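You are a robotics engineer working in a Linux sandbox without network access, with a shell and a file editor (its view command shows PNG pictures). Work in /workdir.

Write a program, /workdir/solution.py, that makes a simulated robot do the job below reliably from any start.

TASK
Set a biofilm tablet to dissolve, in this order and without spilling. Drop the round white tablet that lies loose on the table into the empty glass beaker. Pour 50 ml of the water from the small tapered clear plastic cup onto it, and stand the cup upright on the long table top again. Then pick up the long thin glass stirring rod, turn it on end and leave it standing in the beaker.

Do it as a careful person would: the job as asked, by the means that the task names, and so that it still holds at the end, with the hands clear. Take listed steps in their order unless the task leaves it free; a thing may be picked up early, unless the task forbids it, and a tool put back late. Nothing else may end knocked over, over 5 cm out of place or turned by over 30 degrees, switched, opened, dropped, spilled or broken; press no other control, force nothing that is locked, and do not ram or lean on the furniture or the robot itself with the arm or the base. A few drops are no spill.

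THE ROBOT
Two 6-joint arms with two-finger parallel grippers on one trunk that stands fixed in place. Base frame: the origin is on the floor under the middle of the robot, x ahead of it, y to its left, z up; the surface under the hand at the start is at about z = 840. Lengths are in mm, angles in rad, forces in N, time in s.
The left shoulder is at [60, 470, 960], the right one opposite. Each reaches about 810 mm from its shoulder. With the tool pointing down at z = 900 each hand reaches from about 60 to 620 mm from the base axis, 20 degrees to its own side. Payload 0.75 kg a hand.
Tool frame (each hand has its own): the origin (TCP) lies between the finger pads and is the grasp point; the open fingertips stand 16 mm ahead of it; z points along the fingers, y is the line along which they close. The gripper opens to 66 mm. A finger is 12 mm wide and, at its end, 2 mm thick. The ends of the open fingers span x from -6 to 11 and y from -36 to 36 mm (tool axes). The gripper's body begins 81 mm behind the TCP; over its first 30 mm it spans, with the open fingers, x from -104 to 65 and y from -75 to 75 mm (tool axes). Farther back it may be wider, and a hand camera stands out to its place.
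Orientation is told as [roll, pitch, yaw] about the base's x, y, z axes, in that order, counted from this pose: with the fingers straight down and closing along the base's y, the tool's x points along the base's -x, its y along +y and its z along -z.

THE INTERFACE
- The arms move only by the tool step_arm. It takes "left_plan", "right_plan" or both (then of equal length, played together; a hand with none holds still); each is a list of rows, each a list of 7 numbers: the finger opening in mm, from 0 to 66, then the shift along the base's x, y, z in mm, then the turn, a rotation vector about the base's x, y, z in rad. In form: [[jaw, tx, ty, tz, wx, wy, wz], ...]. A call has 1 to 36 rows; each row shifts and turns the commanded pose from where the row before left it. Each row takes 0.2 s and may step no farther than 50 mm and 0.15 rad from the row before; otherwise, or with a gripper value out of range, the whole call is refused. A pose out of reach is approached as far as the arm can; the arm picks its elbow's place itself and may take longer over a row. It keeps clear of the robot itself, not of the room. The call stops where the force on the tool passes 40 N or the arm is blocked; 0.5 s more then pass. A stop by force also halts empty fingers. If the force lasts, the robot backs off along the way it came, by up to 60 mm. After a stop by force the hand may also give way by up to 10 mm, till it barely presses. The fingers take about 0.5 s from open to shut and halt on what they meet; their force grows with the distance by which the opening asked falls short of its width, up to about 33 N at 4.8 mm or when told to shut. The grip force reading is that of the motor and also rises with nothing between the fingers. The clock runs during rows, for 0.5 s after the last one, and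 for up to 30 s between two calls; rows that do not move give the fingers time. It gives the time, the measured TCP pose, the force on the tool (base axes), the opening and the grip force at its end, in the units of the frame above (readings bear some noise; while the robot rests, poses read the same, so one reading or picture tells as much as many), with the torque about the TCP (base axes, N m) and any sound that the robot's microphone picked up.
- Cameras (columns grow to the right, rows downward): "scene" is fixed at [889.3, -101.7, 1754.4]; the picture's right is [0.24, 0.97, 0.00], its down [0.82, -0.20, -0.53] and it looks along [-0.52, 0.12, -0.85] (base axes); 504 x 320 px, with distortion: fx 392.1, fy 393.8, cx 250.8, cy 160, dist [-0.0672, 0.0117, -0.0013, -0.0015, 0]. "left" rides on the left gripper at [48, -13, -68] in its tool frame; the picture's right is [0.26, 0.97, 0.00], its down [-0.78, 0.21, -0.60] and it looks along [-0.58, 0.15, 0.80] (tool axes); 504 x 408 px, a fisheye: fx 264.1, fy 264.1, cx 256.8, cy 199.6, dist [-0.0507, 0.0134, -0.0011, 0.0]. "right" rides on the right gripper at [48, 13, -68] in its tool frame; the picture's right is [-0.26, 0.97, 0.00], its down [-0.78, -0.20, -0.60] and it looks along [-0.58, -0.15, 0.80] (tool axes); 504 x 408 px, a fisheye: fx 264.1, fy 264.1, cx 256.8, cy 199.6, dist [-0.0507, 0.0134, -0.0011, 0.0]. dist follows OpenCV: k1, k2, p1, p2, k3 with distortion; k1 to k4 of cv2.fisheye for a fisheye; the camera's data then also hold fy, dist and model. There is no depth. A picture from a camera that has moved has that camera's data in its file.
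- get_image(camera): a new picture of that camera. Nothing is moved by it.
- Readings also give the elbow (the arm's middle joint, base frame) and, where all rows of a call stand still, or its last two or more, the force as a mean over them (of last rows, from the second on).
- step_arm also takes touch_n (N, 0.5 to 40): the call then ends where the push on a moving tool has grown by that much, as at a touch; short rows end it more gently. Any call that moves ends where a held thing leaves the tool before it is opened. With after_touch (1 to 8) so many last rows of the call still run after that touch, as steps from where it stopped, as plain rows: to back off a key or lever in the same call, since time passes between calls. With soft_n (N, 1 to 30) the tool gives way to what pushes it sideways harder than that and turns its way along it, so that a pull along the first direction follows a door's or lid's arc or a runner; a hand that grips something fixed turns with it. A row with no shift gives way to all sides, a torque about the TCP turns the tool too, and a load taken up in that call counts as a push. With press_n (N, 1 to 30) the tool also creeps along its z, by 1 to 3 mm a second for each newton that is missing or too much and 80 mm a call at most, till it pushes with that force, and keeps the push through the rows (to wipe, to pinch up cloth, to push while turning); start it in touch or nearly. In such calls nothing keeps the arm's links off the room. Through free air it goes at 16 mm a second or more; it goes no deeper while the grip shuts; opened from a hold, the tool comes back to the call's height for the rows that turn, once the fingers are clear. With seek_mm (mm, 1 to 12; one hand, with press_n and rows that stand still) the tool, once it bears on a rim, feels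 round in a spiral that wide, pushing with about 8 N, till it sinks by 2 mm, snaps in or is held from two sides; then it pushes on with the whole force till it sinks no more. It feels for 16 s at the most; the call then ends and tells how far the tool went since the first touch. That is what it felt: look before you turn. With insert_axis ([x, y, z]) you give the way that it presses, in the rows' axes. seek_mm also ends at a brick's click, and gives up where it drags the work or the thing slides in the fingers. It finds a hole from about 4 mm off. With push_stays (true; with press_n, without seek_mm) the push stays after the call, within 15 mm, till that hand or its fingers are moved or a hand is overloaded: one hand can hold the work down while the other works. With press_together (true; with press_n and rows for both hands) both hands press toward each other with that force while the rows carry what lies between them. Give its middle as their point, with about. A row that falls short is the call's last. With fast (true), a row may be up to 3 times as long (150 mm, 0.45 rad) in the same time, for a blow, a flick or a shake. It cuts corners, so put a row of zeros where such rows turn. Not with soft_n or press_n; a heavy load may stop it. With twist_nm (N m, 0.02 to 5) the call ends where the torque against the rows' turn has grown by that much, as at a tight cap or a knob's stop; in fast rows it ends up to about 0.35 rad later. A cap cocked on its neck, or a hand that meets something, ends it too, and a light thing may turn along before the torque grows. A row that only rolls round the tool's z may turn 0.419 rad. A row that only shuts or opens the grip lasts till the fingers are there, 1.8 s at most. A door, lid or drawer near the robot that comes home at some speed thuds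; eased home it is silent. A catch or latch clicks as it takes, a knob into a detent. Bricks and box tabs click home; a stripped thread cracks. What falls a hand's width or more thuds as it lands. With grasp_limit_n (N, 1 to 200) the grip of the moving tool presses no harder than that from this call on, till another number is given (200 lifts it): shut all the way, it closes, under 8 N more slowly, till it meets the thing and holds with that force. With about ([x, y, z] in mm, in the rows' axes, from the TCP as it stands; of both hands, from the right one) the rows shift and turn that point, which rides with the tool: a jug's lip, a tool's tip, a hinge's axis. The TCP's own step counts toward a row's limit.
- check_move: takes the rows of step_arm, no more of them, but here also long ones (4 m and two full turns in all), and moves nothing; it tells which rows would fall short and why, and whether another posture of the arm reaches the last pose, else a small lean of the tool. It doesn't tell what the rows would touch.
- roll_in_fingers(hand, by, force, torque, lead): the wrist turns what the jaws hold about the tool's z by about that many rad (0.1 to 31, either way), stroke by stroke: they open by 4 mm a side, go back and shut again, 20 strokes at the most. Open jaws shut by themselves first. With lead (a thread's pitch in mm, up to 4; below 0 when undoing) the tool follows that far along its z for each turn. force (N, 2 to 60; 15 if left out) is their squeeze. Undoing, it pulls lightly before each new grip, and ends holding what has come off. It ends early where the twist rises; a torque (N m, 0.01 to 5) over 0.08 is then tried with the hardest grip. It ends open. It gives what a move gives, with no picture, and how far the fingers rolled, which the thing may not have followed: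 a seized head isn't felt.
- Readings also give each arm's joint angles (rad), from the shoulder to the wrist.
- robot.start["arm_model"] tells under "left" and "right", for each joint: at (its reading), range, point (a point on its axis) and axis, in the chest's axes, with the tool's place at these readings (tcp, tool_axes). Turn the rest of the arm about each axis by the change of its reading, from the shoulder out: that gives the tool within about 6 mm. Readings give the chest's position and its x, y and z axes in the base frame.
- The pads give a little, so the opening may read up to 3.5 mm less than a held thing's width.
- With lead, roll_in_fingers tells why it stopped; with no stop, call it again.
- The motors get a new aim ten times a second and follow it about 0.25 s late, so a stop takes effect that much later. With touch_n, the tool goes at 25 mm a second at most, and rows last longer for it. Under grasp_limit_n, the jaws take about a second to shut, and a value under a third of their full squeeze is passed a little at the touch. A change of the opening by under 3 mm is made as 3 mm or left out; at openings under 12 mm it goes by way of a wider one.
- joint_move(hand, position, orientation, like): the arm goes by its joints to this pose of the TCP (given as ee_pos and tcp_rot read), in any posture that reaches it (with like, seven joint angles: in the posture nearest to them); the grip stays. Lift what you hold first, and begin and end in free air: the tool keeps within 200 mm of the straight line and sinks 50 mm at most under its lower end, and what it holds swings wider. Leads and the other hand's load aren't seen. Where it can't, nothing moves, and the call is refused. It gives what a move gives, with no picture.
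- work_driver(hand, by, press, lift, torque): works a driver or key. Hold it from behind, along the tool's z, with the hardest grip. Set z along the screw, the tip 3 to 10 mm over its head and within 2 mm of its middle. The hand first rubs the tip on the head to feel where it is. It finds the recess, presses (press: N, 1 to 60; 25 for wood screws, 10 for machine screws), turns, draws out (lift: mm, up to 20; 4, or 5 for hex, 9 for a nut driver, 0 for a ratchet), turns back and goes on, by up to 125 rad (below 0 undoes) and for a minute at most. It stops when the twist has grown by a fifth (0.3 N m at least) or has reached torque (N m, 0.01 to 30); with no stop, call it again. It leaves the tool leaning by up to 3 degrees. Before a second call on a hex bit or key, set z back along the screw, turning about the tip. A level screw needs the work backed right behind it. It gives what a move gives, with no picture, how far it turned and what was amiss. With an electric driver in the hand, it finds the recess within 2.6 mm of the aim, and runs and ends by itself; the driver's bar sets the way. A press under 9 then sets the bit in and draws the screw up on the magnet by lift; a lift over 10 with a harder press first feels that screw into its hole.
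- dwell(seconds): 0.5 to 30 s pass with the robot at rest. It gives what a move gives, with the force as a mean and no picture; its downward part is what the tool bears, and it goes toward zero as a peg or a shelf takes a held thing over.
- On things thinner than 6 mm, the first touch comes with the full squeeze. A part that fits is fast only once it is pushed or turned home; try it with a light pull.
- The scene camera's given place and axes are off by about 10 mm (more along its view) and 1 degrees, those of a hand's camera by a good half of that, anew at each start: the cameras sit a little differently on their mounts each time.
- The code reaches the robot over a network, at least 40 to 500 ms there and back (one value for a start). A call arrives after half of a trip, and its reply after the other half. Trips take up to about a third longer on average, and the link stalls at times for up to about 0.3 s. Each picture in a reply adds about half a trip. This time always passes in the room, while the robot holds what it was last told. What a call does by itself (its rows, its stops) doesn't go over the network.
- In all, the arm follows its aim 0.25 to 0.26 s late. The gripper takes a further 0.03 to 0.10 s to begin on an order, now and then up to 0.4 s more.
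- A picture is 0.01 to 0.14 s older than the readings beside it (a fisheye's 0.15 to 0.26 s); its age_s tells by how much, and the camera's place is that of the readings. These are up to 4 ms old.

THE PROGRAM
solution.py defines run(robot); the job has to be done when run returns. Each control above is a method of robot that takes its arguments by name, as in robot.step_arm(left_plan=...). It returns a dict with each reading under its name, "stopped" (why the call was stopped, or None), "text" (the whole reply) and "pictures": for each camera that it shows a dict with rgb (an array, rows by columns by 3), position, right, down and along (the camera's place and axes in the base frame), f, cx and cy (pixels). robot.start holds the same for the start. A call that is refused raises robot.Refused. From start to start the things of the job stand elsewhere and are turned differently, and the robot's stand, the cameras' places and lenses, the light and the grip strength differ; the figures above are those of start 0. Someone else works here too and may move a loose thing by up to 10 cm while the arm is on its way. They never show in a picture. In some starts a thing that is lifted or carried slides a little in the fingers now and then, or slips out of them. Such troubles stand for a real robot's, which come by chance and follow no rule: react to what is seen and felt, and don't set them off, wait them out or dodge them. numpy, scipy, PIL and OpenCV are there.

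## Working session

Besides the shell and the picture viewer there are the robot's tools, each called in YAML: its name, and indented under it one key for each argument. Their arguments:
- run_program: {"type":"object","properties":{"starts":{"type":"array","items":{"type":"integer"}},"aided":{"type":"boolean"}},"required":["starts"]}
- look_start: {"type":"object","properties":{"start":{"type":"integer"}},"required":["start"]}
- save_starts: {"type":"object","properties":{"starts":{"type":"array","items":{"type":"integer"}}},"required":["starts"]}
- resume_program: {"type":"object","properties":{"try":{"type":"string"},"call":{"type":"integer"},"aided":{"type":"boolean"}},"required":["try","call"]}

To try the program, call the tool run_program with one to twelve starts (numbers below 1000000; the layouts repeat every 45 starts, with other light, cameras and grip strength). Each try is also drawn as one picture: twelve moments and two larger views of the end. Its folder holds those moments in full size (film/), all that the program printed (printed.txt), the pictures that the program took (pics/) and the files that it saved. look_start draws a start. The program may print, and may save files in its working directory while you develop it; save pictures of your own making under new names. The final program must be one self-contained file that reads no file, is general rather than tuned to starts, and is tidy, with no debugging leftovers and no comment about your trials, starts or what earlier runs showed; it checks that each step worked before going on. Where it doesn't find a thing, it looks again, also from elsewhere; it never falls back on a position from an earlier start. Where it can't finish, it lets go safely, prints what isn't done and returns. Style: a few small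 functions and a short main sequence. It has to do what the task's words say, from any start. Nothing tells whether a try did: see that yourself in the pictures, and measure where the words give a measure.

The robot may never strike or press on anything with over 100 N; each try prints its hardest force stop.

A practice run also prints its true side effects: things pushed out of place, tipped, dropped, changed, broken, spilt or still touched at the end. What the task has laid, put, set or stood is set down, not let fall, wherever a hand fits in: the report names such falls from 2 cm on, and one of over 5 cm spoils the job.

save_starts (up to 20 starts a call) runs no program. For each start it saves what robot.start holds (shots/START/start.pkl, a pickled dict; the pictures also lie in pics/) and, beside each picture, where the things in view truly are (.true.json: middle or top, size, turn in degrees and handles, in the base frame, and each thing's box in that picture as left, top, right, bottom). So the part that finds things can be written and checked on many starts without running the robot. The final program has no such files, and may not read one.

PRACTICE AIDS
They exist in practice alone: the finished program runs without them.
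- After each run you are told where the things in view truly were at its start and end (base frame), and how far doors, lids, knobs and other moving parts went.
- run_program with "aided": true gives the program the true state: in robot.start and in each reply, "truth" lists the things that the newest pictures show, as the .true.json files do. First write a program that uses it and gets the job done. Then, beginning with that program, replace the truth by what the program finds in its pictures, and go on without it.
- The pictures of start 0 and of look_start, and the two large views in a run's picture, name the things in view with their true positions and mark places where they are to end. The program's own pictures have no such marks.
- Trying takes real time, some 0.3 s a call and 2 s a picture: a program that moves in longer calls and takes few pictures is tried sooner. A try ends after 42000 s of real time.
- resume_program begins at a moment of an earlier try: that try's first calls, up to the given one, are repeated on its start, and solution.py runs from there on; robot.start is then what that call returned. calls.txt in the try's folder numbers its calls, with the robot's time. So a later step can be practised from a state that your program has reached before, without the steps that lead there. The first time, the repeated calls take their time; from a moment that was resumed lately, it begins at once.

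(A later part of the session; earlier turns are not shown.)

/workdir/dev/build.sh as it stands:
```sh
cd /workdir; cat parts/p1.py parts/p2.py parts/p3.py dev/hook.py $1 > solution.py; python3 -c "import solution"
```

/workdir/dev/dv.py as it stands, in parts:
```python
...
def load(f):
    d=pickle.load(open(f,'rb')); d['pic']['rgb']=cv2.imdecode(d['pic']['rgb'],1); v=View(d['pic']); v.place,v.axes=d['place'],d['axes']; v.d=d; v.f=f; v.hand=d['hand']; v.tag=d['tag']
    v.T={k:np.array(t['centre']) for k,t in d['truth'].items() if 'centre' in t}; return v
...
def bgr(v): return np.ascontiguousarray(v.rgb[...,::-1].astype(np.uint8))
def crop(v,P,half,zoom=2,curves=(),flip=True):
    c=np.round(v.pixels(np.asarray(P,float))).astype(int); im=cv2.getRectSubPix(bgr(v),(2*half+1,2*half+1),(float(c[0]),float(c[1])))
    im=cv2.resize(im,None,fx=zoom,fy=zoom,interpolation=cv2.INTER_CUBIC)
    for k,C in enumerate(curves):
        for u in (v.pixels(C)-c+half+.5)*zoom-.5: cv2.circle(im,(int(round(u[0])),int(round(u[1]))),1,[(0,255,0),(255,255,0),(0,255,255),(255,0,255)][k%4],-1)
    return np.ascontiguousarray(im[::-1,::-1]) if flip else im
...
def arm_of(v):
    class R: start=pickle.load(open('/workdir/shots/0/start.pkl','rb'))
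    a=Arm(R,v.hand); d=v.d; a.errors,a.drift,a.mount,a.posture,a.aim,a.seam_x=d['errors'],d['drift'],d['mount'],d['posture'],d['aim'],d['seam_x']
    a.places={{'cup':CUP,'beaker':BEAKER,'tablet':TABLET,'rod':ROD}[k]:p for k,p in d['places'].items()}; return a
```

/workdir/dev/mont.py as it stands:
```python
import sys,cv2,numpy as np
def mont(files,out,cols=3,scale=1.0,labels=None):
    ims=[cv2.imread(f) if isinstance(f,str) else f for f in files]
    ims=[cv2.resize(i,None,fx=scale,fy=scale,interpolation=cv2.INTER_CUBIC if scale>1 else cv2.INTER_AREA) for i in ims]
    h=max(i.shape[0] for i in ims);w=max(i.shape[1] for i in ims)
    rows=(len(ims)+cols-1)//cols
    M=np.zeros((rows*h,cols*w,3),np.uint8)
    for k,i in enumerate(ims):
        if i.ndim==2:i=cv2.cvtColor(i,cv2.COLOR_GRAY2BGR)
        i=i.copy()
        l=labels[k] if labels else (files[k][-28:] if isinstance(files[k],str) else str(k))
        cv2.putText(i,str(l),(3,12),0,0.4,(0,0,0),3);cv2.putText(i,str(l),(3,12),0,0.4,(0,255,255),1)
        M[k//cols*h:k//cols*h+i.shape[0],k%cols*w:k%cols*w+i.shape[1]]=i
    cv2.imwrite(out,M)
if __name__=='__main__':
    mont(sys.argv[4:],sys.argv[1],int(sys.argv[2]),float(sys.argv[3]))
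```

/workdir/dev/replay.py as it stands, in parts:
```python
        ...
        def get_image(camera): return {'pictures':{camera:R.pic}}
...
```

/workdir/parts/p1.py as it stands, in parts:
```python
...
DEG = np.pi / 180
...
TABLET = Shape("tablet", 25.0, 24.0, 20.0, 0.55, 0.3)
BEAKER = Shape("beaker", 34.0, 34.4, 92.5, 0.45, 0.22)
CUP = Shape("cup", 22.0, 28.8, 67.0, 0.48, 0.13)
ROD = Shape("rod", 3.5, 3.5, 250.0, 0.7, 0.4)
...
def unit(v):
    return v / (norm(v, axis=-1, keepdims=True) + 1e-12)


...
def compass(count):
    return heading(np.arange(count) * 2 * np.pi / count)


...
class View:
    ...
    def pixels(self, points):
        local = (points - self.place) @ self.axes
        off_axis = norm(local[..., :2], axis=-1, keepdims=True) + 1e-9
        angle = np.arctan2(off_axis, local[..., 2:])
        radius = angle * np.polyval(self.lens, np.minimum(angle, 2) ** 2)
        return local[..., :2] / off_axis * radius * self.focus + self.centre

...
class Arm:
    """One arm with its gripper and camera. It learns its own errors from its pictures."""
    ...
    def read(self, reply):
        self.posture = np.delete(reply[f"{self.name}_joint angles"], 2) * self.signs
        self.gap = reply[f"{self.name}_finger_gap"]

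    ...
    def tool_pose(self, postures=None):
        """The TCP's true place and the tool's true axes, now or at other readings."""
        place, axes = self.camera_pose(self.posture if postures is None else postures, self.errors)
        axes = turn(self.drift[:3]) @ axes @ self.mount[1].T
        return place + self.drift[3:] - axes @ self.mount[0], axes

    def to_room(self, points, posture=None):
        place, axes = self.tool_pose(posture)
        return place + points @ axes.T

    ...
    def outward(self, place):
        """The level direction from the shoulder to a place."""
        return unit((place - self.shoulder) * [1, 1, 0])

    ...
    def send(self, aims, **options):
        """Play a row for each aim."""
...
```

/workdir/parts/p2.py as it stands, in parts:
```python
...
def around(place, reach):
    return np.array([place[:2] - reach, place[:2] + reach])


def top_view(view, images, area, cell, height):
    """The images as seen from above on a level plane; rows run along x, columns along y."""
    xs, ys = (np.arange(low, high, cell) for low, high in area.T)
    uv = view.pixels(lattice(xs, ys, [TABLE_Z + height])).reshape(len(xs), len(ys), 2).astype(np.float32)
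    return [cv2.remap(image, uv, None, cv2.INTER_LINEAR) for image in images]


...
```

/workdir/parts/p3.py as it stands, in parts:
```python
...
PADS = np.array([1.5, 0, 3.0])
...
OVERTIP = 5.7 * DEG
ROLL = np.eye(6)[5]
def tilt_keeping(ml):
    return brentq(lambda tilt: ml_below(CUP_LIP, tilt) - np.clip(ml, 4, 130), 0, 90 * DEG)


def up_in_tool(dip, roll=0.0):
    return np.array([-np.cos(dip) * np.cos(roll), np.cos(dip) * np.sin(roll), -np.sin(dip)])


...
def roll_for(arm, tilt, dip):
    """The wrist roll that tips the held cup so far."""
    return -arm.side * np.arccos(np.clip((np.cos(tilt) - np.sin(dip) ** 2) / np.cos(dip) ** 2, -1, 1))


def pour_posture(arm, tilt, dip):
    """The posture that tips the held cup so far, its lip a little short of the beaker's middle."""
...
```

run_program:
  starts: [75,60,80,77,56,64]

```text
start 75: the program ran to its end; ended at 1082 s after 428 calls; force stops 0; side effects: spilled 27 ml or g; something was spilt; picture: runs/034_start75/film.png
truly, at the start (base frame, mm): pool tablet middle [410.0, 284.0, 850.0], turned -138.0 degrees; lab beaker middle [615.0, 10.0, 887.0], turned 91.0 degrees; dosing cup middle [605.0, 365.0, 874.0], turned -28.0 degrees; patio table top [590.0, -250.0, 840.0], turned -90.0 degrees; stirring rod middle [399.0, 43.0, 843.0], turned 80.0 degrees; sample cell middle [550.0, -248.0, 872.0], turned -90.0 degrees; sample cell middle [562.0, -286.0, 872.0], turned -90.0 degrees
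truly, at the end (base frame, mm): lab beaker middle [619.0, 6.0, 887.0], turned 91.0 degrees; dosing cup middle [606.0, 364.0, 874.0], turned -28.0 degrees; patio table top [590.0, -250.0, 840.0], turned -90.0 degrees; stirring rod middle [399.0, 43.0, 843.0], turned 80.0 degrees; grout brush middle [314.0, -659.0, 848.0], turned -90.0 degrees; sample cell middle [574.0, -324.0, 872.0], turned -90.0 degrees; sample cell middle [562.0, -286.0, 872.0], turned -90.0 degrees; sample cell middle [550.0, -248.0, 872.0], turned -90.0 degrees; biofilm spray trigger middle [560.0, -823.0, 1065.0], turned to -0.0 degrees (shut 0.0, open 20.0)
truly, parts that move: power key slides from 0 (shut) to 2 (open) mm: -0 at the start, -0 to -0 on the way, -0 at the end; zero key slides from 0 (shut) to 2 (open) mm: -0 at the start, -0 to -0 on the way, -0 at the end; read key slides from 0 (shut) to 2 (open) mm: -0 at the start, -0 to -0 on the way, -0 at the end; biofilm spray trigger turns from 0 (shut) to 20 (open) degrees: -0 at the start, -0 to -0 on the way, -0 at the end
Trouble: things are not where they were around the cup.
Trouble: things are not where they were around the cup.
Trouble: things are not where they were around the cup.
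Trouble: things are not where they were around the cup.
Trouble: things are not where they were around the cup.
Trouble: things are not where they were around the cup.
Trouble: things are not where they were around the cup.
Trouble: things are not where they were around the cup.
Trouble: things are not where they were around the cup.
Not done: pour 50 ml of water and stand the cup back; stand the rod in the beaker.

start 60: the program ran to its end; ended at 421 s after 144 calls; force stops 0; side effects: none; picture: runs/034_start60/film.png
truly, at the start (base frame, mm): pool tablet middle [275.0, 104.0, 850.0], turned 161.0 degrees; lab beaker middle [498.0, -88.0, 887.0], turned -87.0 degrees; dosing cup middle [500.0, 7.0, 874.0], turned 60.0 degrees; patio table top [590.0, -250.0, 840.0], turned -90.0 degrees; stirring rod middle [425.0, -415.0, 843.0], turned 122.0 degrees; sample cell middle [550.0, -445.0, 872.0], turned -90.0 degrees; sample cell middle [562.0, -483.0, 872.0], turned -90.0 degrees; cleaning cloth middle [703.0, 533.0, 843.0], its own corners [[610.0, 630.0, 843.0], [604.0, 446.0, 843.0], [790.0, 439.0, 843.0], [795.0, 623.0, 843.0]], 100% lying open
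truly, at the end (base frame, mm): lab beaker middle [494.0, -87.0, 887.0], turned -86.0 degrees; dosing cup middle [500.0, 6.0, 874.0], turned 59.0 degrees; patio table top [590.0, -250.0, 840.0], turned -90.0 degrees; stirring rod middle [449.0, -101.0, 961.0], turned 15.0 degrees; sample cell middle [550.0, -445.0, 872.0], turned -90.0 degrees; grout brush middle [314.0, -659.0, 848.0], turned -90.0 degrees; sample cell middle [562.0, -483.0, 872.0], turned -90.0 degrees; sample cell middle [574.0, -521.0, 872.0], turned -90.0 degrees; power key middle [560.0, -682.0, 878.0], slid to -0.0 (shut 0.0, open 2.0); biofilm spray trigger middle [560.0, -823.0, 1065.0], turned to -0.0 degrees (shut 0.0, open 20.0)
truly, parts that move: biofilm spray trigger turns from 0 (shut) to 20 (open) degrees: -0 at the start, -0 to -0 on the way, -0 at the end; read key slides from 0 (shut) to 2 (open) mm: -0 at the start, -0 to -0 on the way, -0 at the end; power key slides from 0 (shut) to 2 (open) mm: -0 at the start, -0 to -0 on the way, -0 at the end; zero key slides from 0 (shut) to 2 (open) mm: -0 at the start, -0 to -0 on the way, -0 at the end
Poured 47 ml.
Done.

start 80: the program ran to its end; ended at 362 s after 138 calls; force stops 0; side effects: none; picture: runs/034_start80/film.png
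truly, at the start (base frame, mm): pool tablet middle [429.0, 42.0, 850.0], turned 40.0 degrees; lab beaker middle [602.0, -39.0, 887.0], turned -177.0 degrees; dosing cup middle [404.0, 153.0, 874.0], turned -39.0 degrees; patio table top [590.0, -250.0, 840.0], turned -90.0 degrees; stirring rod middle [487.0, -148.0, 843.0], turned 10.0 degrees
truly, at the end (base frame, mm): pool tablet middle [595.0, -44.0, 854.0], turned 26.0 degrees; lab beaker middle [595.0, -44.0, 887.0], turned -176.0 degrees; dosing cup middle [404.0, 152.0, 874.0], turned -39.0 degrees; patio table top [590.0, -250.0, 840.0], turned -90.0 degrees; stirring rod middle [572.0, -88.0, 960.0], turned 64.0 degrees; sample cell middle [550.0, -422.0, 872.0], turned -90.0 degrees; grout brush middle [314.0, -659.0, 848.0], turned -90.0 degrees; sample cell middle [562.0, -460.0, 872.0], turned -90.0 degrees; sample cell middle [574.0, -498.0, 872.0], turned -90.0 degrees; biofilm spray trigger middle [560.0, -823.0, 1065.0], turned to -0.0 degrees (shut 0.0, open 20.0)
truly, parts that move: read key slides from 0 (shut) to 2 (open) mm: -0 at the start, -0 to -0 on the way, -0 at the end; biofilm spray trigger turns from 0 (shut) to 20 (open) degrees: -0 at the start, -0 to -0 on the way, -0 at the end
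Poured 52 ml.
Done.

start 77: the program ran to its end; ended at 493 s after 189 calls; force stops 0; side effects: none; picture: runs/034_start77/film.png
truly, at the start (base frame, mm): pool tablet middle [343.0, 431.0, 850.0], turned 130.0 degrees; lab beaker middle [559.0, 197.0, 887.0], turned 21.0 degrees; dosing cup middle [489.0, 407.0, 874.0], turned 106.0 degrees; patio table top [590.0, -250.0, 840.0], turned -90.0 degrees; stirring rod middle [456.0, 77.0, 843.0], turned -17.0 degrees; grout brush middle [314.0, -659.0, 848.0], turned -90.0 degrees; power key middle [560.0, -682.0, 878.0], slid to -0.0 (shut 0.0, open 2.0); biofilm spray trigger middle [560.0, -823.0, 1065.0], turned to -0.0 degrees (shut 0.0, open 20.0)
truly, at the end (base frame, mm): lab beaker middle [561.0, 196.0, 887.0], turned 21.0 degrees; dosing cup middle [491.0, 403.0, 874.0], turned 97.0 degrees; patio table top [590.0, -250.0, 840.0], turned -90.0 degrees; stirring rod middle [589.0, 237.0, 961.0], turned -122.0 degrees; grout brush middle [314.0, -659.0, 848.0], turned -90.0 degrees; power key middle [560.0, -682.0, 878.0], slid to -0.0 (shut 0.0, open 2.0); sample cell middle [574.0, -233.0, 872.0], turned -90.0 degrees; sample cell middle [562.0, -195.0, 872.0], turned -90.0 degrees; zero key middle [560.0, -710.0, 878.0], slid to -0.0 (shut 0.0, open 2.0); sample cell middle [550.0, -157.0, 872.0], turned -90.0 degrees; read key middle [560.0, -738.0, 878.0], slid to -0.0 (shut 0.0, open 2.0); biofilm spray trigger middle [560.0, -823.0, 1065.0], turned to -0.0 degrees (shut 0.0, open 20.0)
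truly, parts that move: power key slides from 0 (shut) to 2 (open) mm: -0 at the start, -0 to -0 on the way, -0 at the end; biofilm spray trigger turns from 0 (shut) to 20 (open) degrees: -0 at the start, -0 to -0 on the way, -0 at the end; zero key slides from 0 (shut) to 2 (open) mm: -0 at the start, -0 to -0 on the way, -0 at the end; read key slides from 0 (shut) to 2 (open) mm: -0 at the start, -0 to -0 on the way, -0 at the end
Poured 49 ml.
Trouble: the left arm stopped: stopped in row 9 (left hand): the held thing left the tool; the commanded pose is now the measured one.
Done.

start 56: the program ran to its end; ended at 471 s after 165 calls; force stops 0; side effects: none; picture: runs/034_start56/film.png
truly, at the start (base frame, mm): pool tablet middle [274.0, 30.0, 850.0], turned 65.0 degrees; lab beaker middle [587.0, -56.0, 887.0], turned 48.0 degrees; dosing cup middle [601.0, 148.0, 874.0], turned 25.0 degrees; patio table top [590.0, -350.0, 840.0], turned -90.0 degrees; stirring rod middle [350.0, -232.0, 843.0], turned -102.0 degrees
truly, at the end (base frame, mm): lab beaker middle [587.0, -56.0, 887.0], turned 48.0 degrees; dosing cup middle [385.0, -10.0, 874.0], turned -1.0 degrees; patio table top [590.0, -350.0, 840.0], turned -90.0 degrees; stirring rod middle [558.0, -89.0, 955.0], turned 48.0 degrees; sample cell middle [550.0, -461.0, 872.0], turned -90.0 degrees; sample cell middle [562.0, -499.0, 872.0], turned -90.0 degrees; sample cell middle [574.0, -537.0, 872.0], turned -90.0 degrees; grout brush middle [314.0, -759.0, 848.0], turned -90.0 degrees
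Poured 50 ml.
Done.

start 64: the program ran to its end; ended at 469 s after 166 calls; force stops 0; side effects: none; picture: runs/034_start64/film.png
truly, at the start (base frame, mm): pool tablet middle [283.0, 129.0, 850.0], turned 105.0 degrees; lab beaker middle [497.0, -121.0, 887.0], turned 156.0 degrees; dosing cup middle [570.0, 271.0, 874.0], turned 71.0 degrees; patio table top [590.0, -350.0, 840.0], turned -90.0 degrees; stirring rod middle [446.0, -349.0, 843.0], turned -105.0 degrees; sample cell middle [550.0, -378.0, 872.0], turned -90.0 degrees; cleaning cloth middle [703.0, 433.0, 843.0], its own corners [[610.0, 530.0, 843.0], [604.0, 346.0, 843.0], [790.0, 339.0, 843.0], [795.0, 523.0, 843.0]], 100% lying open; sample cell middle [562.0, -416.0, 872.0], turned -90.0 degrees
truly, at the end (base frame, mm): lab beaker middle [497.0, -121.0, 887.0], turned 156.0 degrees; dosing cup middle [387.0, -5.0, 874.0], turned 37.0 degrees; patio table top [590.0, -350.0, 840.0], turned -90.0 degrees; stirring rod middle [470.0, -84.0, 957.0], turned -55.0 degrees; sample cell middle [550.0, -378.0, 872.0], turned -90.0 degrees; sample cell middle [562.0, -416.0, 872.0], turned -90.0 degrees; sample cell middle [574.0, -454.0, 872.0], turned -90.0 degrees; grout brush middle [314.0, -759.0, 848.0], turned -90.0 degrees
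Poured 52 ml.
Done.
```

```bash
cd /workdir; cut -c1-170 runs/034_start75/log.txt | tail -n +9 | head -50; echo; cut -c1-220 runs/034_start77/log.txt | tail -n 32
```

```text
 100.5 find 12 beaker [606.5  10.8] 0.49 [-0.7  0.2] locate
 100.5 tablet_in_beaker False
 103.0 find 13 beaker [607.    9.8] 0.49 [ 0.5 -1. ] locate
 107.6 find 14 tablet [405.5 280.7] 0.79 [-1.  -3.5] locate
 107.6 choose tablet_options left [50.0, 0.0, 35.0]
 115.1 find 15 tablet [406.6 280.9] 0.62 [1.1 0.2] close_in
 118.0    nofix 16 ['close_in', 'drop_tablet'] 913.0
 118.0 find 16 tablet [405.1 282.2] 0.78 [-1.5  1.3] close_in
 125.2 grip left 48.6 [-0.2 -0.1  3.8] tcp [401.2 284.3 860.5]
 133.3 find 17 beaker [606.9   8.3] 0.54 [-0.1 -1.5] locate
 143.7    lag 45 [-40.1  41.4  56.7   0.   22.3   1.3] [-40.2  44.4  57.5  -0.5  22.5   1.8]
 145.6    lag 46 [-40.1  41.4  56.6   0.   21.7   1.3] [-40.2  44.4  57.4   0.4  22.2   0.7]
 145.6 fit_rim 18 beaker [-0.2 -0.6  0.2] 0.45
 166.8 find 19 beaker [606.2   7.6] 0.52 [-0.7 -0.7] locate
 166.8 tablet_in_beaker True
 180.2 find 20 beaker [606.4   8. ] 0.47 [0.2 0.4] locate
 185.0 find 21 cup [596.3 362.7] 0.98 [0.4 4.1] locate
 185.0 choose pour_options left 26.0
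 192.4 find 22 cup [594.2 364.5] 0.63 [-2.1  1.8] close_in
 195.0 find 23 cup [679.2 245.6] 0.28 [  85.  -118.9] close_in
 195.0 TROUBLE things are not where they were around the cup
 270.2 find 29 tablet [607.2  11.1] 0.69  survey
 270.2 find 35 tablet [606.6  12.8] 0.68  survey
 270.2 find 29 cup [596.  361.2] 0.99  survey
 270.2 find 35 cup [ 679.7 -191.5] 0.27  survey
 281.4 find 36 beaker [606.3   8.4] 0.51 [-0.1  0.4] locate
 286.2 find 37 cup [596.2 363.6] 1.02 [0.2 2.4] locate
 286.2 choose pour_options left 26.0
 293.6 find 38 cup [594.1 364.9] 0.66 [-2.1  1.3] close_in
 296.3    lag 9 [-11.5   8.8 118.6  -0.    0.1   1.4] [-11.5   8.7 119.7   5.9   0.3  -4.4]
 296.3 find 39 cup [679.1 244.9] 0.28 [  85. -120.] close_in
 296.3 TROUBLE things are not where they were around the cup
 371.5 find 45 cup [596.  361.2] 0.95  survey
 371.5 find 51 cup [ 701.  -207.3] 0.27  survey
 380.3 find 52 beaker [606.2   9.4] 0.54 [-0.1  1. ] locate
 385.1 find 53 cup [596.2 363.6] 1.03 [0.2 2.4] locate
 385.1 choose pour_options left 26.0
 392.6 find 54 cup [594.4 365.2] 0.69 [-1.8  1.6] close_in
 395.1 find 55 cup [594.5 365.1] 0.32 [ 0.1 -0.1] close_in
 395.1 fit_rim 54 cup [ 3.2 -0.6 -1.2] 0.74
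 395.1 fit_rim 55 cup [ 2.6 -0.4 -0.8] 0.47
 395.1 water_in_cup 73.1 [(72.9, 0.94), (73.1, 0.83)]
 403.8 grip left 52.8 [-0.9  0.5  5.9] tcp [592.4 365.4 885.2]
 412.1 find 56 beaker [606.4   7.9] 0.53 [ 0.2 -1.5] locate
 426.0    lag 47 [-37.4  41.4  54.3   0.   15.6  37.1] [-37.1  44.8  54.7  -0.9  15.6  38.2]
 428.1    lag 53 [-37.4  41.2  53.4   0.   16.2  37.1] [-37.3  44.5  54.7   0.1  16.1  37.3]
 429.9    lag 53 [-37.4  41.1  53.   -0.   15.6  37.1] [-37.3  44.4  54.2  -0.   15.9  37.2]
 429.9 fit_rim 57 beaker [-6.4  5.2  4. ] 0.44
 433.6    lag 46 [-37.4  41.1  53.   -0.   15.6  37.1] [-37.3  44.2  53.9  -1.5  15.4  39.2]
 437.6 tip_cup holds 73.1 keep 23.1 peak 71.9

 247.1 find 27 cup [485. 404.] 0.99 [ 4.1 -2.6] locate
 247.1 choose pour_options left 40.0
 254.9 find 28 cup [484.  401.6] 0.73 [-1.  -2.4] close_in
 257.6    lag 9 [ -7.1  -9.5 142.2   0.   -3.6  -3. ] [ -6.8  -9.5 143.2   6.2  -3.6  -9. ]
 257.6 find 29 cup [482.2 403.7] 0.39 [-1.8  2.1] close_in
 257.6 fit_rim 28 cup [ 3.4 -2.2 -0.4] 0.72
 257.6 fit_rim 29 cup [ 2.4 -0.4 -0.4] 0.51
 257.6 water_in_cup 32.1 [(31.4, 0.81), (32.6, 0.84)]
 268.8 find 30 beaker [556.3 197.8] 0.77 [-6.  -2.9] locate
 268.8 choose rod_options left [[[1.0, -0.3, -0.0], 185, 12.0, 0.0], 12.0, 172.0]
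 277.2 find 31 rod [451.9  78.4] 0.93 [-3.3 -0.5] close_in
 280.6 find 32 rod [451.1  79.1] 0.96 [-0.8  0.8] close_in
 288.3 grip left 5.7 [-7.9  7.8  3.7] tcp [397.2  95.3 854.8]
 291.1    !! left ['stopped in row 9 (left hand): the held thing left the tool; the commanded pose is now the measured one'] [-48.7  23.6  77.5   3.7  69.5 -36.3] [ 1.9 -1.5  1.2]
 291.1 TROUBLE the left arm stopped: stopped in row 9 (left hand): the held thing left the tool; the commanded pose is now the measured one
 291.1    lag 78 [-48.7  20.   68.7   3.9  78.9 -36.5] [-48.7  23.6  77.5   3.7  69.5 -36.3]
 317.2 leaning_rod_score 0.26
 317.2 rod_in_beaker False
 392.9 find 40 rod [433.2  91.5] 0.98  survey
 392.9 find 46 rod [436.   84.6] 0.95  survey
 392.9 find 40 tablet [553.4 202.4] 0.52  survey
 392.9 find 46 tablet [554.3 192.6] 0.36  survey
 404.0 find 47 beaker [556.4 198.5] 0.58 [0.1 0.7] locate
 404.0 choose rod_options left [[[1.0, -0.3, -0.0], 185, 12.0, 0.0], 12.0, 172.0]
 412.4 find 48 rod [432.   90.9] 0.93 [-1.2 -0.7] close_in
 415.9 find 49 rod [433.1  91.1] 0.96 [1.1 0.2] close_in
 423.6 grip left 5.7 [-1.1 -0.8  8.1] tcp [378.9 107.1 855.6]
 431.0 find 50 beaker [557.2 197. ] 0.59 [ 0.8 -1.5] locate
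 441.9    lag 22 [-24.4  -0.5 100.2   0.   -0.2 168.8] [-24.5   1.6 100.1   9.7   0.1 159.3]
 446.7 fit_rim 51 beaker [-1.4  0.6 -5.8] 0.55
 481.0 leaning_rod_score 0.79
 481.0 rod_in_beaker True
```

View /workdir/runs/034_start75/film.png

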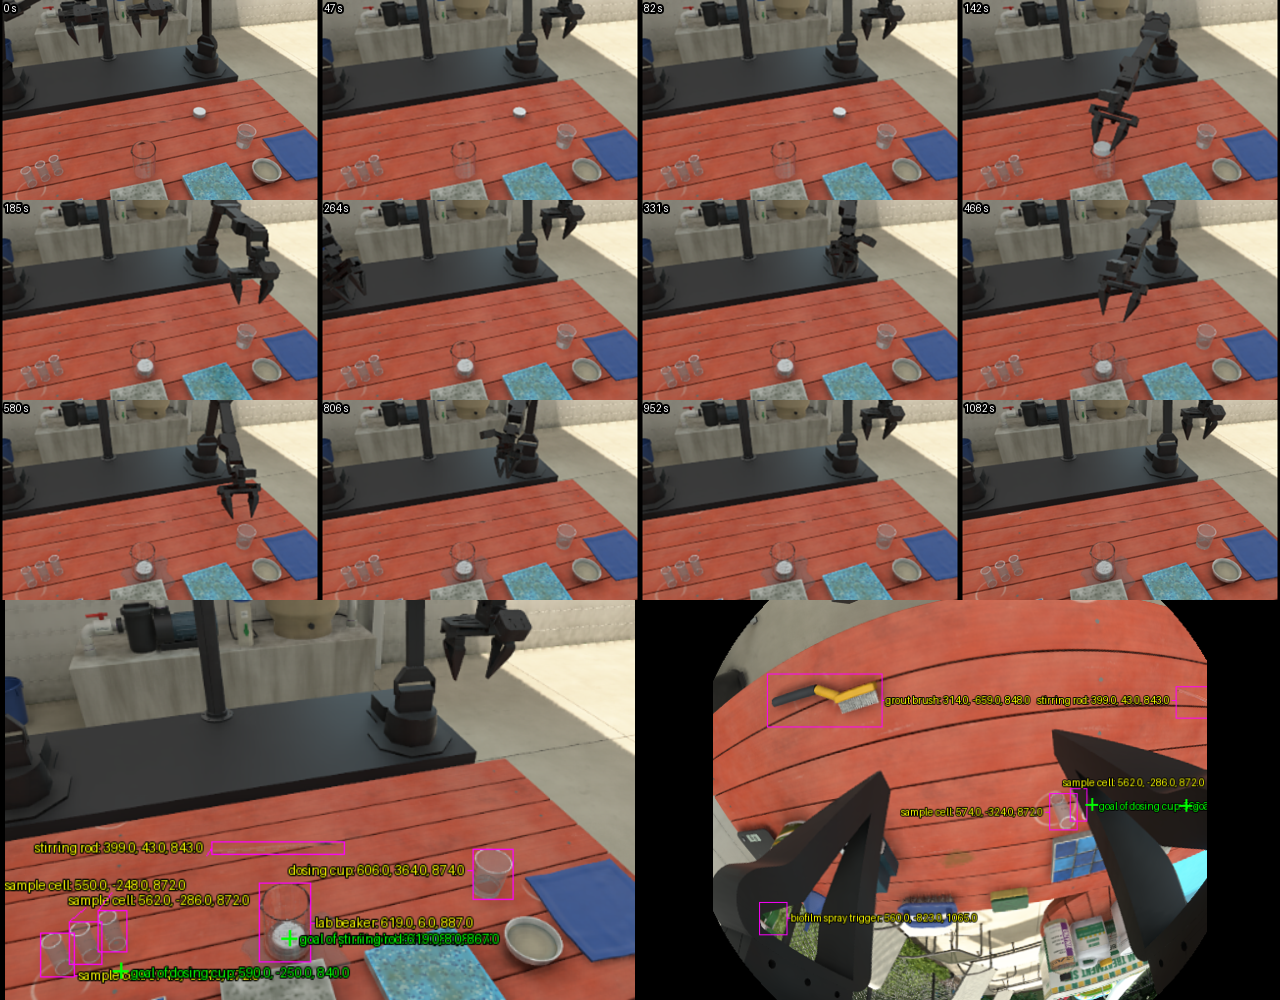

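```bash
cd /workdir && rm -f v/*.png; cat > /tmp/a.py <<'E'
exec(open('/workdir/dev/dv.py').read())
ims=[]
for r in ('034_start75','033_start13','030_start2','034_start80','034_start56','033_start25'):
    for f in sorted(glob.glob(f'/workdir/runs/{r}/views/*.pkl')):
        d=pickle.load(open(f,'rb'))
        if d['tag'][:2]==['bring','tip_cup']: break
    v=load(f); p=v.d['places']['beaker']; a=arm_of(v)
    im=cv2.resize(bgr(v),None,fx=1,fy=1)
    for C in (p+BEAKER.top*compass(36)+BEAKER.height*Z,p+BEAKER.foot*compass(18)):
        for u in v.pixels(C): cv2.circle(im,tuple(np.round(u).astype(int)),1,(0,255,0),-1)
    print(r,f[-7:],v.hand,v.d['fixed'],v.d['posture']/DEG,v.d['drift'][:3]/DEG,v.d['drift'][3:],'tcp-beaker',v.d['tool'][0]-p,v.d['gap'])
    ims.append(im[::-1,::-1])
cv2.imwrite('v/a.png',np.vstack([np.hstack(ims[:3]),np.hstack(ims[3:])]))
E
python3 /tmp/a.py; grep -n "" runs/034_start75/calls.txt | awk '$2>400 && $2<470' | tr '\n' ';'; cut -c1-170 runs/034_start75/log.txt | tail -n +59 | head -8
```

```text
034_start75 057.pkl left True [-37.3  44.4  54.2  -0.   15.9  37.2] [0.1 0.  0.1] [-3.6  0.   1.7] tcp-beaker [ 29.5  22.4 155.9] 52.5
033_start13 025.pkl left False [-35.3  43.7  55.9  -0.3  17.5  34.2] [ 0.1 -0.   0.1] [-0.2 -0.  -0.4] tcp-beaker [ 35.1  25.2 152.4] 54.0
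030_start2 025.pkl left True [-44.1  43.7  56.7  -1.6  15.1  35. ] [ 0.   0.1 -0.1] [-0.1  0.   0.4] tcp-beaker [ 36.8  20.1 151.7] 52.3
034_start80 025.pkl right True [ 36.2  40.7  53.7   0.5  31.9 -32. ] [-0.1  0.1 -0.1] [-2.4 -0.  -0.1] tcp-beaker [ 36.7 -14.  152.6] 52.3
034_start56 029.pkl right True [ 35.6  39.7  55.8   0.5  33.2 -40.1] [-0.   0.   0.1] [-2.2 -0.   0.6] tcp-beaker [ 35.4 -12.9 150. ] 54.0
033_start25 064.pkl left True [-25.5  15.4  95.1  -0.7  19.7  34.3] [ 0.1 -0.  -0.3] [-0.9  0.   0.6] tcp-beaker [ 35.2  20.6 152. ] 53.6
157:157 401.4 s step_arm;158:158 403.8 s step_arm;159:159 407.2 s step_arm;160:160 412.1 s step_arm;161:161 412.2 s get_image;162:162 417.0 s step_arm;163:163 424.0 s step_arm;164:164 426.0 s step_arm;165:165 428.1 s step_arm;166:166 429.9 s step_arm;167:167 430.0 s get_image;168:168 433.6 s step_arm;169:169 437.6 s step_arm;170:170 443.0 s step_arm;171:171 446.3 s step_arm;172:172 448.5 s step_arm;173:173 450.4 s step_arm;174:174 453.4 s step_arm;175:175 459.0 s step_arm;176:176 459.9 s joint_move;177:177 466.2 s step_arm;178:178 466.3 s get_image; 466.2 find 58 beaker [611.1   6.6] 0.49 [ 4.7 -1.3] locate
 470.9 find 59 cup [597.2 363.3] 1.05 [ 2.7 -1.8] locate
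 470.9 choose pour_options left 26.0
 478.4 find 60 cup [596.2 365.4] 0.66 [-1.   2.1] close_in
 481.0 find 61 cup [679.5 246.9] 0.28 [  83.3 -118.5] close_in
 481.0 TROUBLE things are not where they were around the cup
 556.4 find 67 cup [597.1 360.6] 0.99  survey
 556.4 find 73 cup [ 679.7 -190.7] 0.27  survey
```

View /workdir/v/a.png

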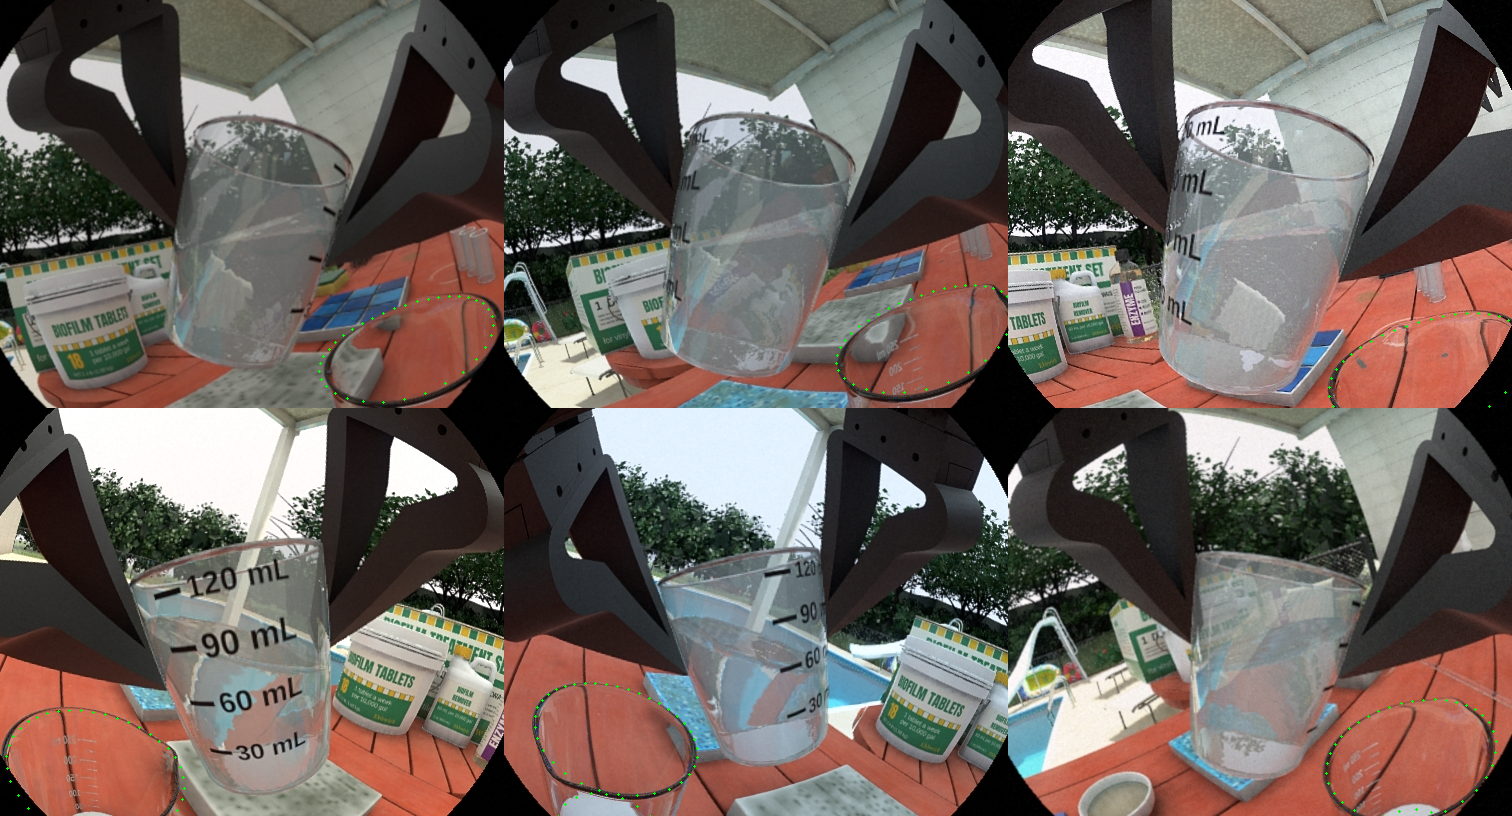

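```bash
cd /workdir && rm -f v/*.png; cat > /tmp/a.py <<'E'
exec(open('/workdir/dev/dv.py').read())
ims=[]
for n in (56,58):
    v=load(f'/workdir/runs/034_start75/views/{n:03d}.pkl'); p=v.d['places']['beaker']
    ims.append(crop(v,p+30*Z,110,3))
for n in (62,63,64,65,66,67):
    v=load(f'/workdir/runs/034_start75/views/{n:03d}.pkl')
    if n in(64,): 
        t=top_view(v,[bgr(v)],around(p,130),0.4,0)[0]; ims.append(cv2.resize(t[::-1,::-1],(663,663)))
cv2.imwrite('v/a.png',np.hstack(ims))
E
python3 /tmp/a.py
```

```text
(no output)
```

View /workdir/v/a.png

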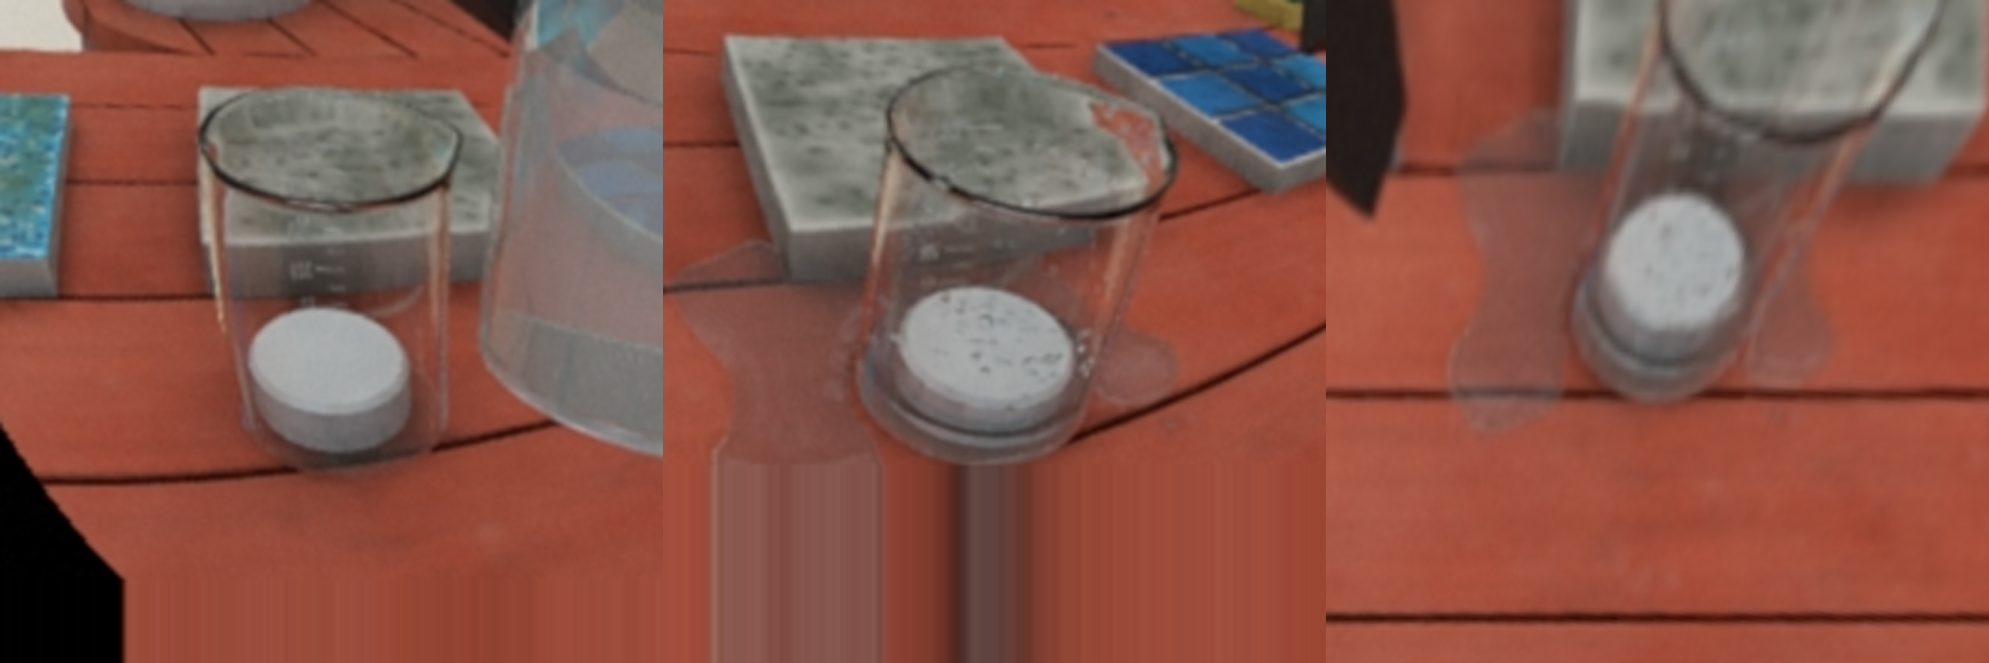

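```bash
cd /workdir && rm -f v/*.png; cat > /tmp/a.py <<'E'
exec(open('/workdir/dev/dv.py').read())
def pourview(r):
    for f in sorted(glob.glob(f'/workdir/runs/{r}/views/*.pkl')):
        d=pickle.load(open(f,'rb'))
        if d['tag'][:2]==['bring','tip_cup']: return load(f)
for r,dip in (('034_start75',26),('033_start13',26),('034_start80',35),('033_start25',40)):
    v=pourview(r); a=arm_of(v); p=a.places[BEAKER]; dip*=DEG
    out=a.outward(p); side=np.cross(Z,out)
    print(r)
    for tilt in (44,50,55,60,65,72):
        roll=roll_for(a,tilt*DEG,dip); q=a.posture.copy(); q[5]=pour_posture(a,71.9*DEG,dip)[5]+roll-roll_for(a,71.9*DEG,dip)
        axis=a.tool_pose(q)[1]@up_in_tool(dip); c=a.to_room(PADS,q)
        down=unit(axis*axis[2]-Z); lip=c+24*axis+29.3*down; foot=c-44*axis+22*down
        f=lambda P:np.array([(P-p)@out,(P-p)@side,(P-p)[2]])
        print('  tilt %.0f'%(np.arccos(axis[2])/DEG),'lip',f(lip),'foot',f(foot),'dir',np.array([axis@out,axis@side])/norm(axis[:2]))
E
python3 /tmp/a.py
```

```text
034_start75
  tilt 44 lip [  4.6   0.  150.3] foot [ 12.5  52.  106.6] dir [-0.2 -1. ]
  tilt 50 lip [  3.5   0.8 146.4] foot [ 13.8  56.7 108.3] dir [-0.2 -1. ]
  tilt 55 lip [  2.7   1.7 143.1] foot [ 15.1  60.4 110.2] dir [-0.2 -1. ]
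  tilt 60 lip [  1.9   3.  139.9] foot [ 16.6  63.8 112.4] dir [-0.2 -1. ]
  tilt 65 lip [  1.2   4.6 136.9] foot [ 18.3  67.  114.8] dir [-0.3 -1. ]
  tilt 72 lip [  0.4   7.2 132.8] foot [ 21.   70.9 118.8] dir [-0.3 -1. ]
033_start13
  tilt 44 lip [  8.4   5.4 147.2] foot [ 14.7  57.4 103.3] dir [-0.1 -1. ]
  tilt 50 lip [  7.3   6.1 143.2] foot [ 15.9  62.2 105. ] dir [-0.2 -1. ]
  tilt 55 lip [  6.4   7.1 140. ] foot [ 17.1  66.  106.9] dir [-0.2 -1. ]
  tilt 60 lip [  5.6   8.3 136.8] foot [ 18.5  69.5 109.1] dir [-0.2 -1. ]
  tilt 65 lip [  4.9   9.9 133.8] foot [ 20.1  72.8 111.6] dir [-0.2 -1. ]
  tilt 72 lip [  4.   12.5 129.7] foot [ 22.7  76.8 115.6] dir [-0.3 -1. ]
034_start80
  tilt 42 lip [ 16.2   2.4 147.9] foot [ 22.9 -48.4 102.6] dir [-0.1  1. ]
  tilt 48 lip [ 13.8   1.4 144.2] foot [ 24.7 -53.  104.2] dir [-0.2  1. ]
  tilt 53 lip [ 12.1   0.3 141.1] foot [ 26.6 -56.6 105.9] dir [-0.2  1. ]
  tilt 58 lip [ 10.4  -1.3 138.1] foot [ 28.8 -59.8 107.9] dir [-0.3  1. ]
  tilt 62 lip [  8.9  -3.1 135.2] foot [ 31.4 -62.7 110.3] dir [-0.4  0.9]
  tilt 69 lip [  7.2  -6.2 131.4] foot [ 35.6 -65.9 114. ] dir [-0.4  0.9]
033_start25
  tilt 44 lip [ 12.2   0.7 146.6] foot [ 24.9  51.4 102.5] dir [-0.2 -1. ]
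  tilt 50 lip [ 10.2   2.1 142.7] foot [ 27.2  56.1 104.3] dir [-0.3 -1. ]
  tilt 55 lip [  8.7   3.6 139.6] foot [ 29.6  59.6 106.3] dir [-0.3 -0.9]
  tilt 60 lip [  7.3   5.5 136.6] foot [ 32.3  62.7 108.6] dir [-0.4 -0.9]
  tilt 65 lip [  6.1   7.8 133.7] foot [ 35.4  65.3 111.2] dir [-0.5 -0.9]
  tilt 72 lip [  4.7  11.5 129.9] foot [ 40.5  67.9 115.5] dir [-0.5 -0.8]
```

```bash
cd /workdir && rm -f v/*.png; cat > /tmp/a.py <<'E'
exec(open('/workdir/dev/dv.py').read())
def pourviews(r):
    fs=sorted(glob.glob(f'/workdir/runs/{r}/views/*.pkl'))
    for i,f in enumerate(fs):
        d=pickle.load(open(f,'rb'))
        if d['tag'][:2]==['bring','tip_cup']: return load(fs[i-1]),load(f)
ims=[]
for r,dip in (('034_start75',26),('033_start13',26),('030_start2',26),('033_start25',40)):
  for v in pourviews(r):
    a=arm_of(v); up=up_in_tool(dip*DEG); e=np.cross(Y,up); im=bgr(v)
    ang=np.arange(36)*10*DEG; ring=np.outer(np.cos(ang),e)+np.outer(np.sin(ang),Y)
    for C in (PADS+23*up+28.8*ring,PADS-44*up+22*ring):
        for u in v.pixels(a.to_room(C)): cv2.circle(im,tuple(np.round(u).astype(int)),1,(0,255,0),-1)
    ims.append(cv2.resize(im[::-1,::-1][70:,110:410],None,fx=1.5,fy=1.5))
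cv2.imwrite('v/a.png',np.vstack([np.hstack(ims[0::2]),np.hstack(ims[1::2])]))
E
python3 /tmp/a.py
```

```text
(no output)
```

View /workdir/v/a.png

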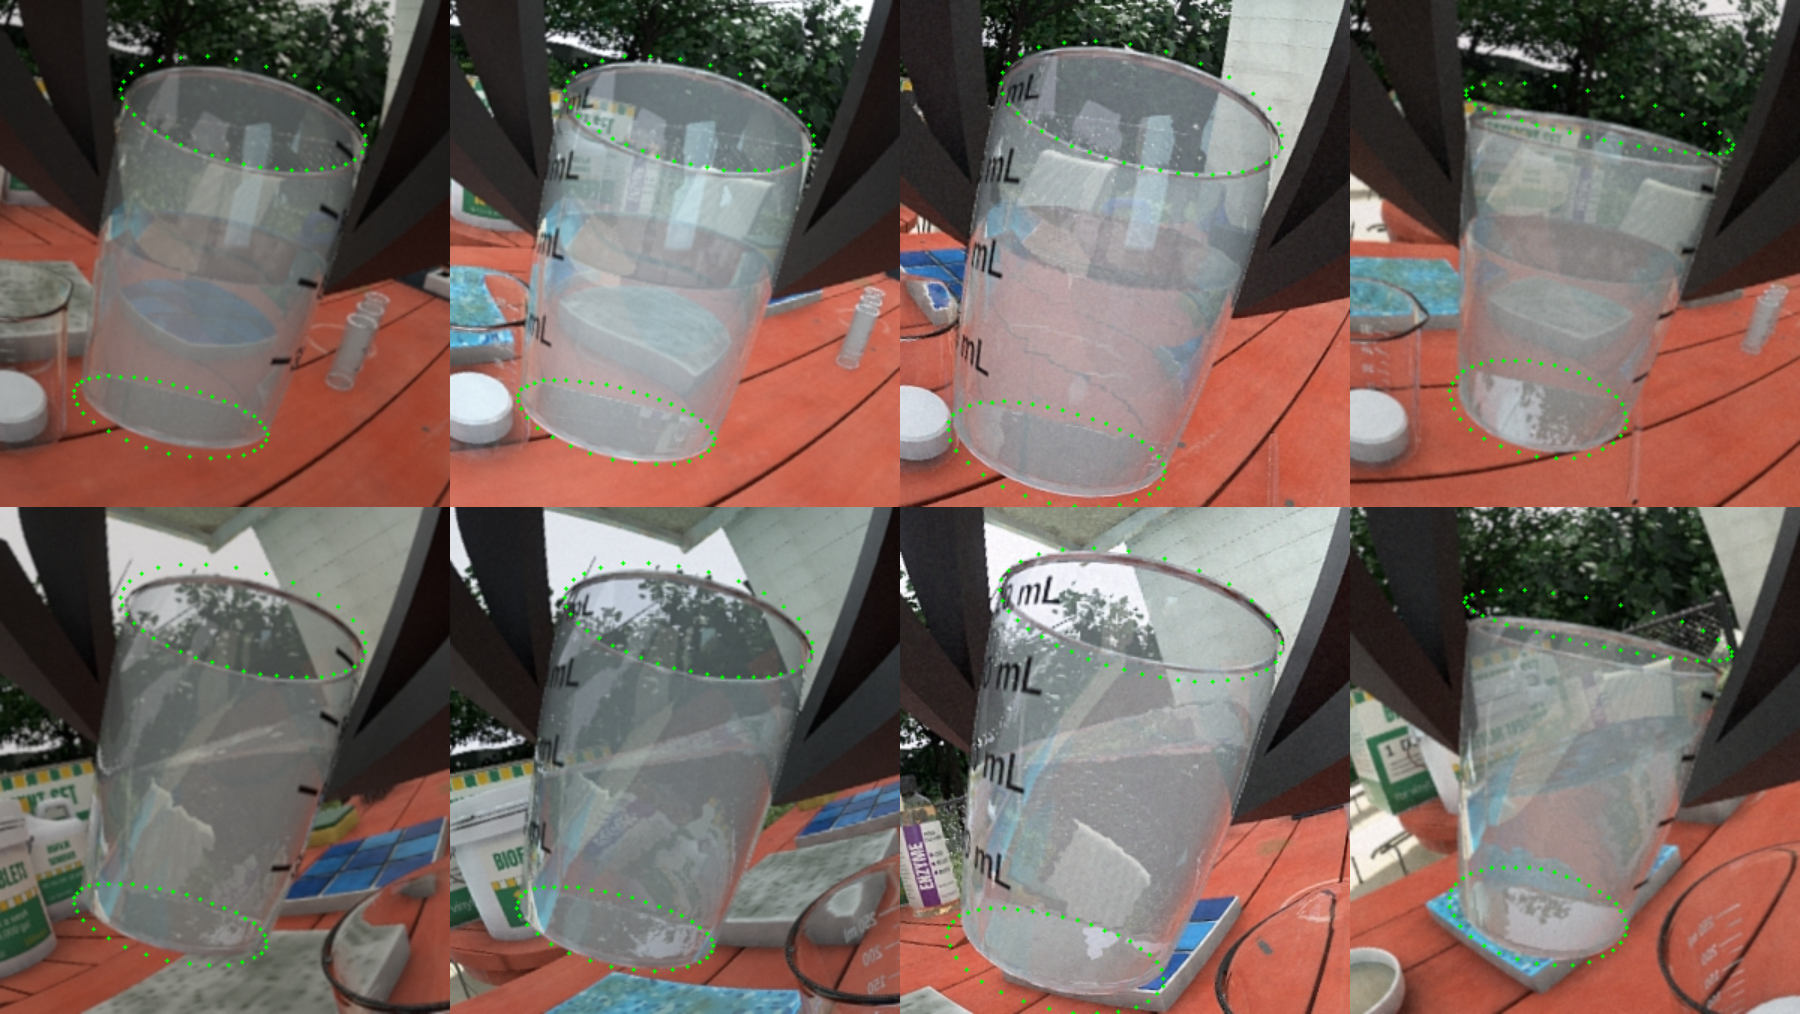

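```bash
cd /workdir && cat > dev/rbase.py <<'E'


def _restore(robot,path):
    d=_pk.load(open(path,'rb'))
    class R: pass
    R.start=_pk.load(open('/workdir/shots/0/start.pkl','rb'))
    arms=[Arm(R,'left'),Arm(R,'right')]; arms[0].other,arms[1].other=arms[1],arms[0]
    for a in arms: a.robot=robot
    a=arms[d['hand']=='right']
    a.errors,a.drift,a.mount,a.posture,a.aim,a.seam_x,a.gap=d['errors'],d['drift'],d['mount'],d['posture'],d['aim'],d['seam_x'],d['gap']
    a.places={{'cup':CUP,'beaker':BEAKER,'tablet':TABLET,'rod':ROD}[k]:p for k,p in d['places'].items()}
    return a
def _pic(robot,cam,name):
    cv2.imwrite(name+'.png',np.asarray(robot.get_image(camera=cam)['pictures'][cam]['rgb'])[...,::-1])
E
cat dev/rbase.py - > dev/r75.py <<'E'
def run(robot):
    arm=_restore(robot,'/workdir/runs/034_start75/views/057.pkl'); arm.jaw=0
    dip=26*DEG; content=73.1; keep=23.1
    ready, peak = tilt_keeping(content) - 12 * DEG, tilt_keeping(keep) + OVERTIP
    swing = roll_for(arm, peak, dip) - roll_for(arm, ready, dip)
    strokes = np.linspace(0, swing, max(3, int(abs(swing) / 0.4) + 1) + 1); a0=arm.aim
    print(_T[0],robot.start['time_s'],swing/DEG)
    arm.send(a0 + np.outer(strokes[1:], ROLL)); print(_T[0],arm.posture/DEG,arm.aim/DEG)
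    _pic(robot,'left','a0'); _pic(robot,'scene','s0'); _pic(robot,'left','a1'); _pic(robot,'left','a2')
    arm.send(a0 + np.outer(np.r_[swing,swing,swing,strokes[-2::-1]], ROLL)); print(_T[0],arm.posture/DEG)
    _pic(robot,'left','a3')
E
sh dev/build.sh dev/r75.py
```

```text
(no output)
```

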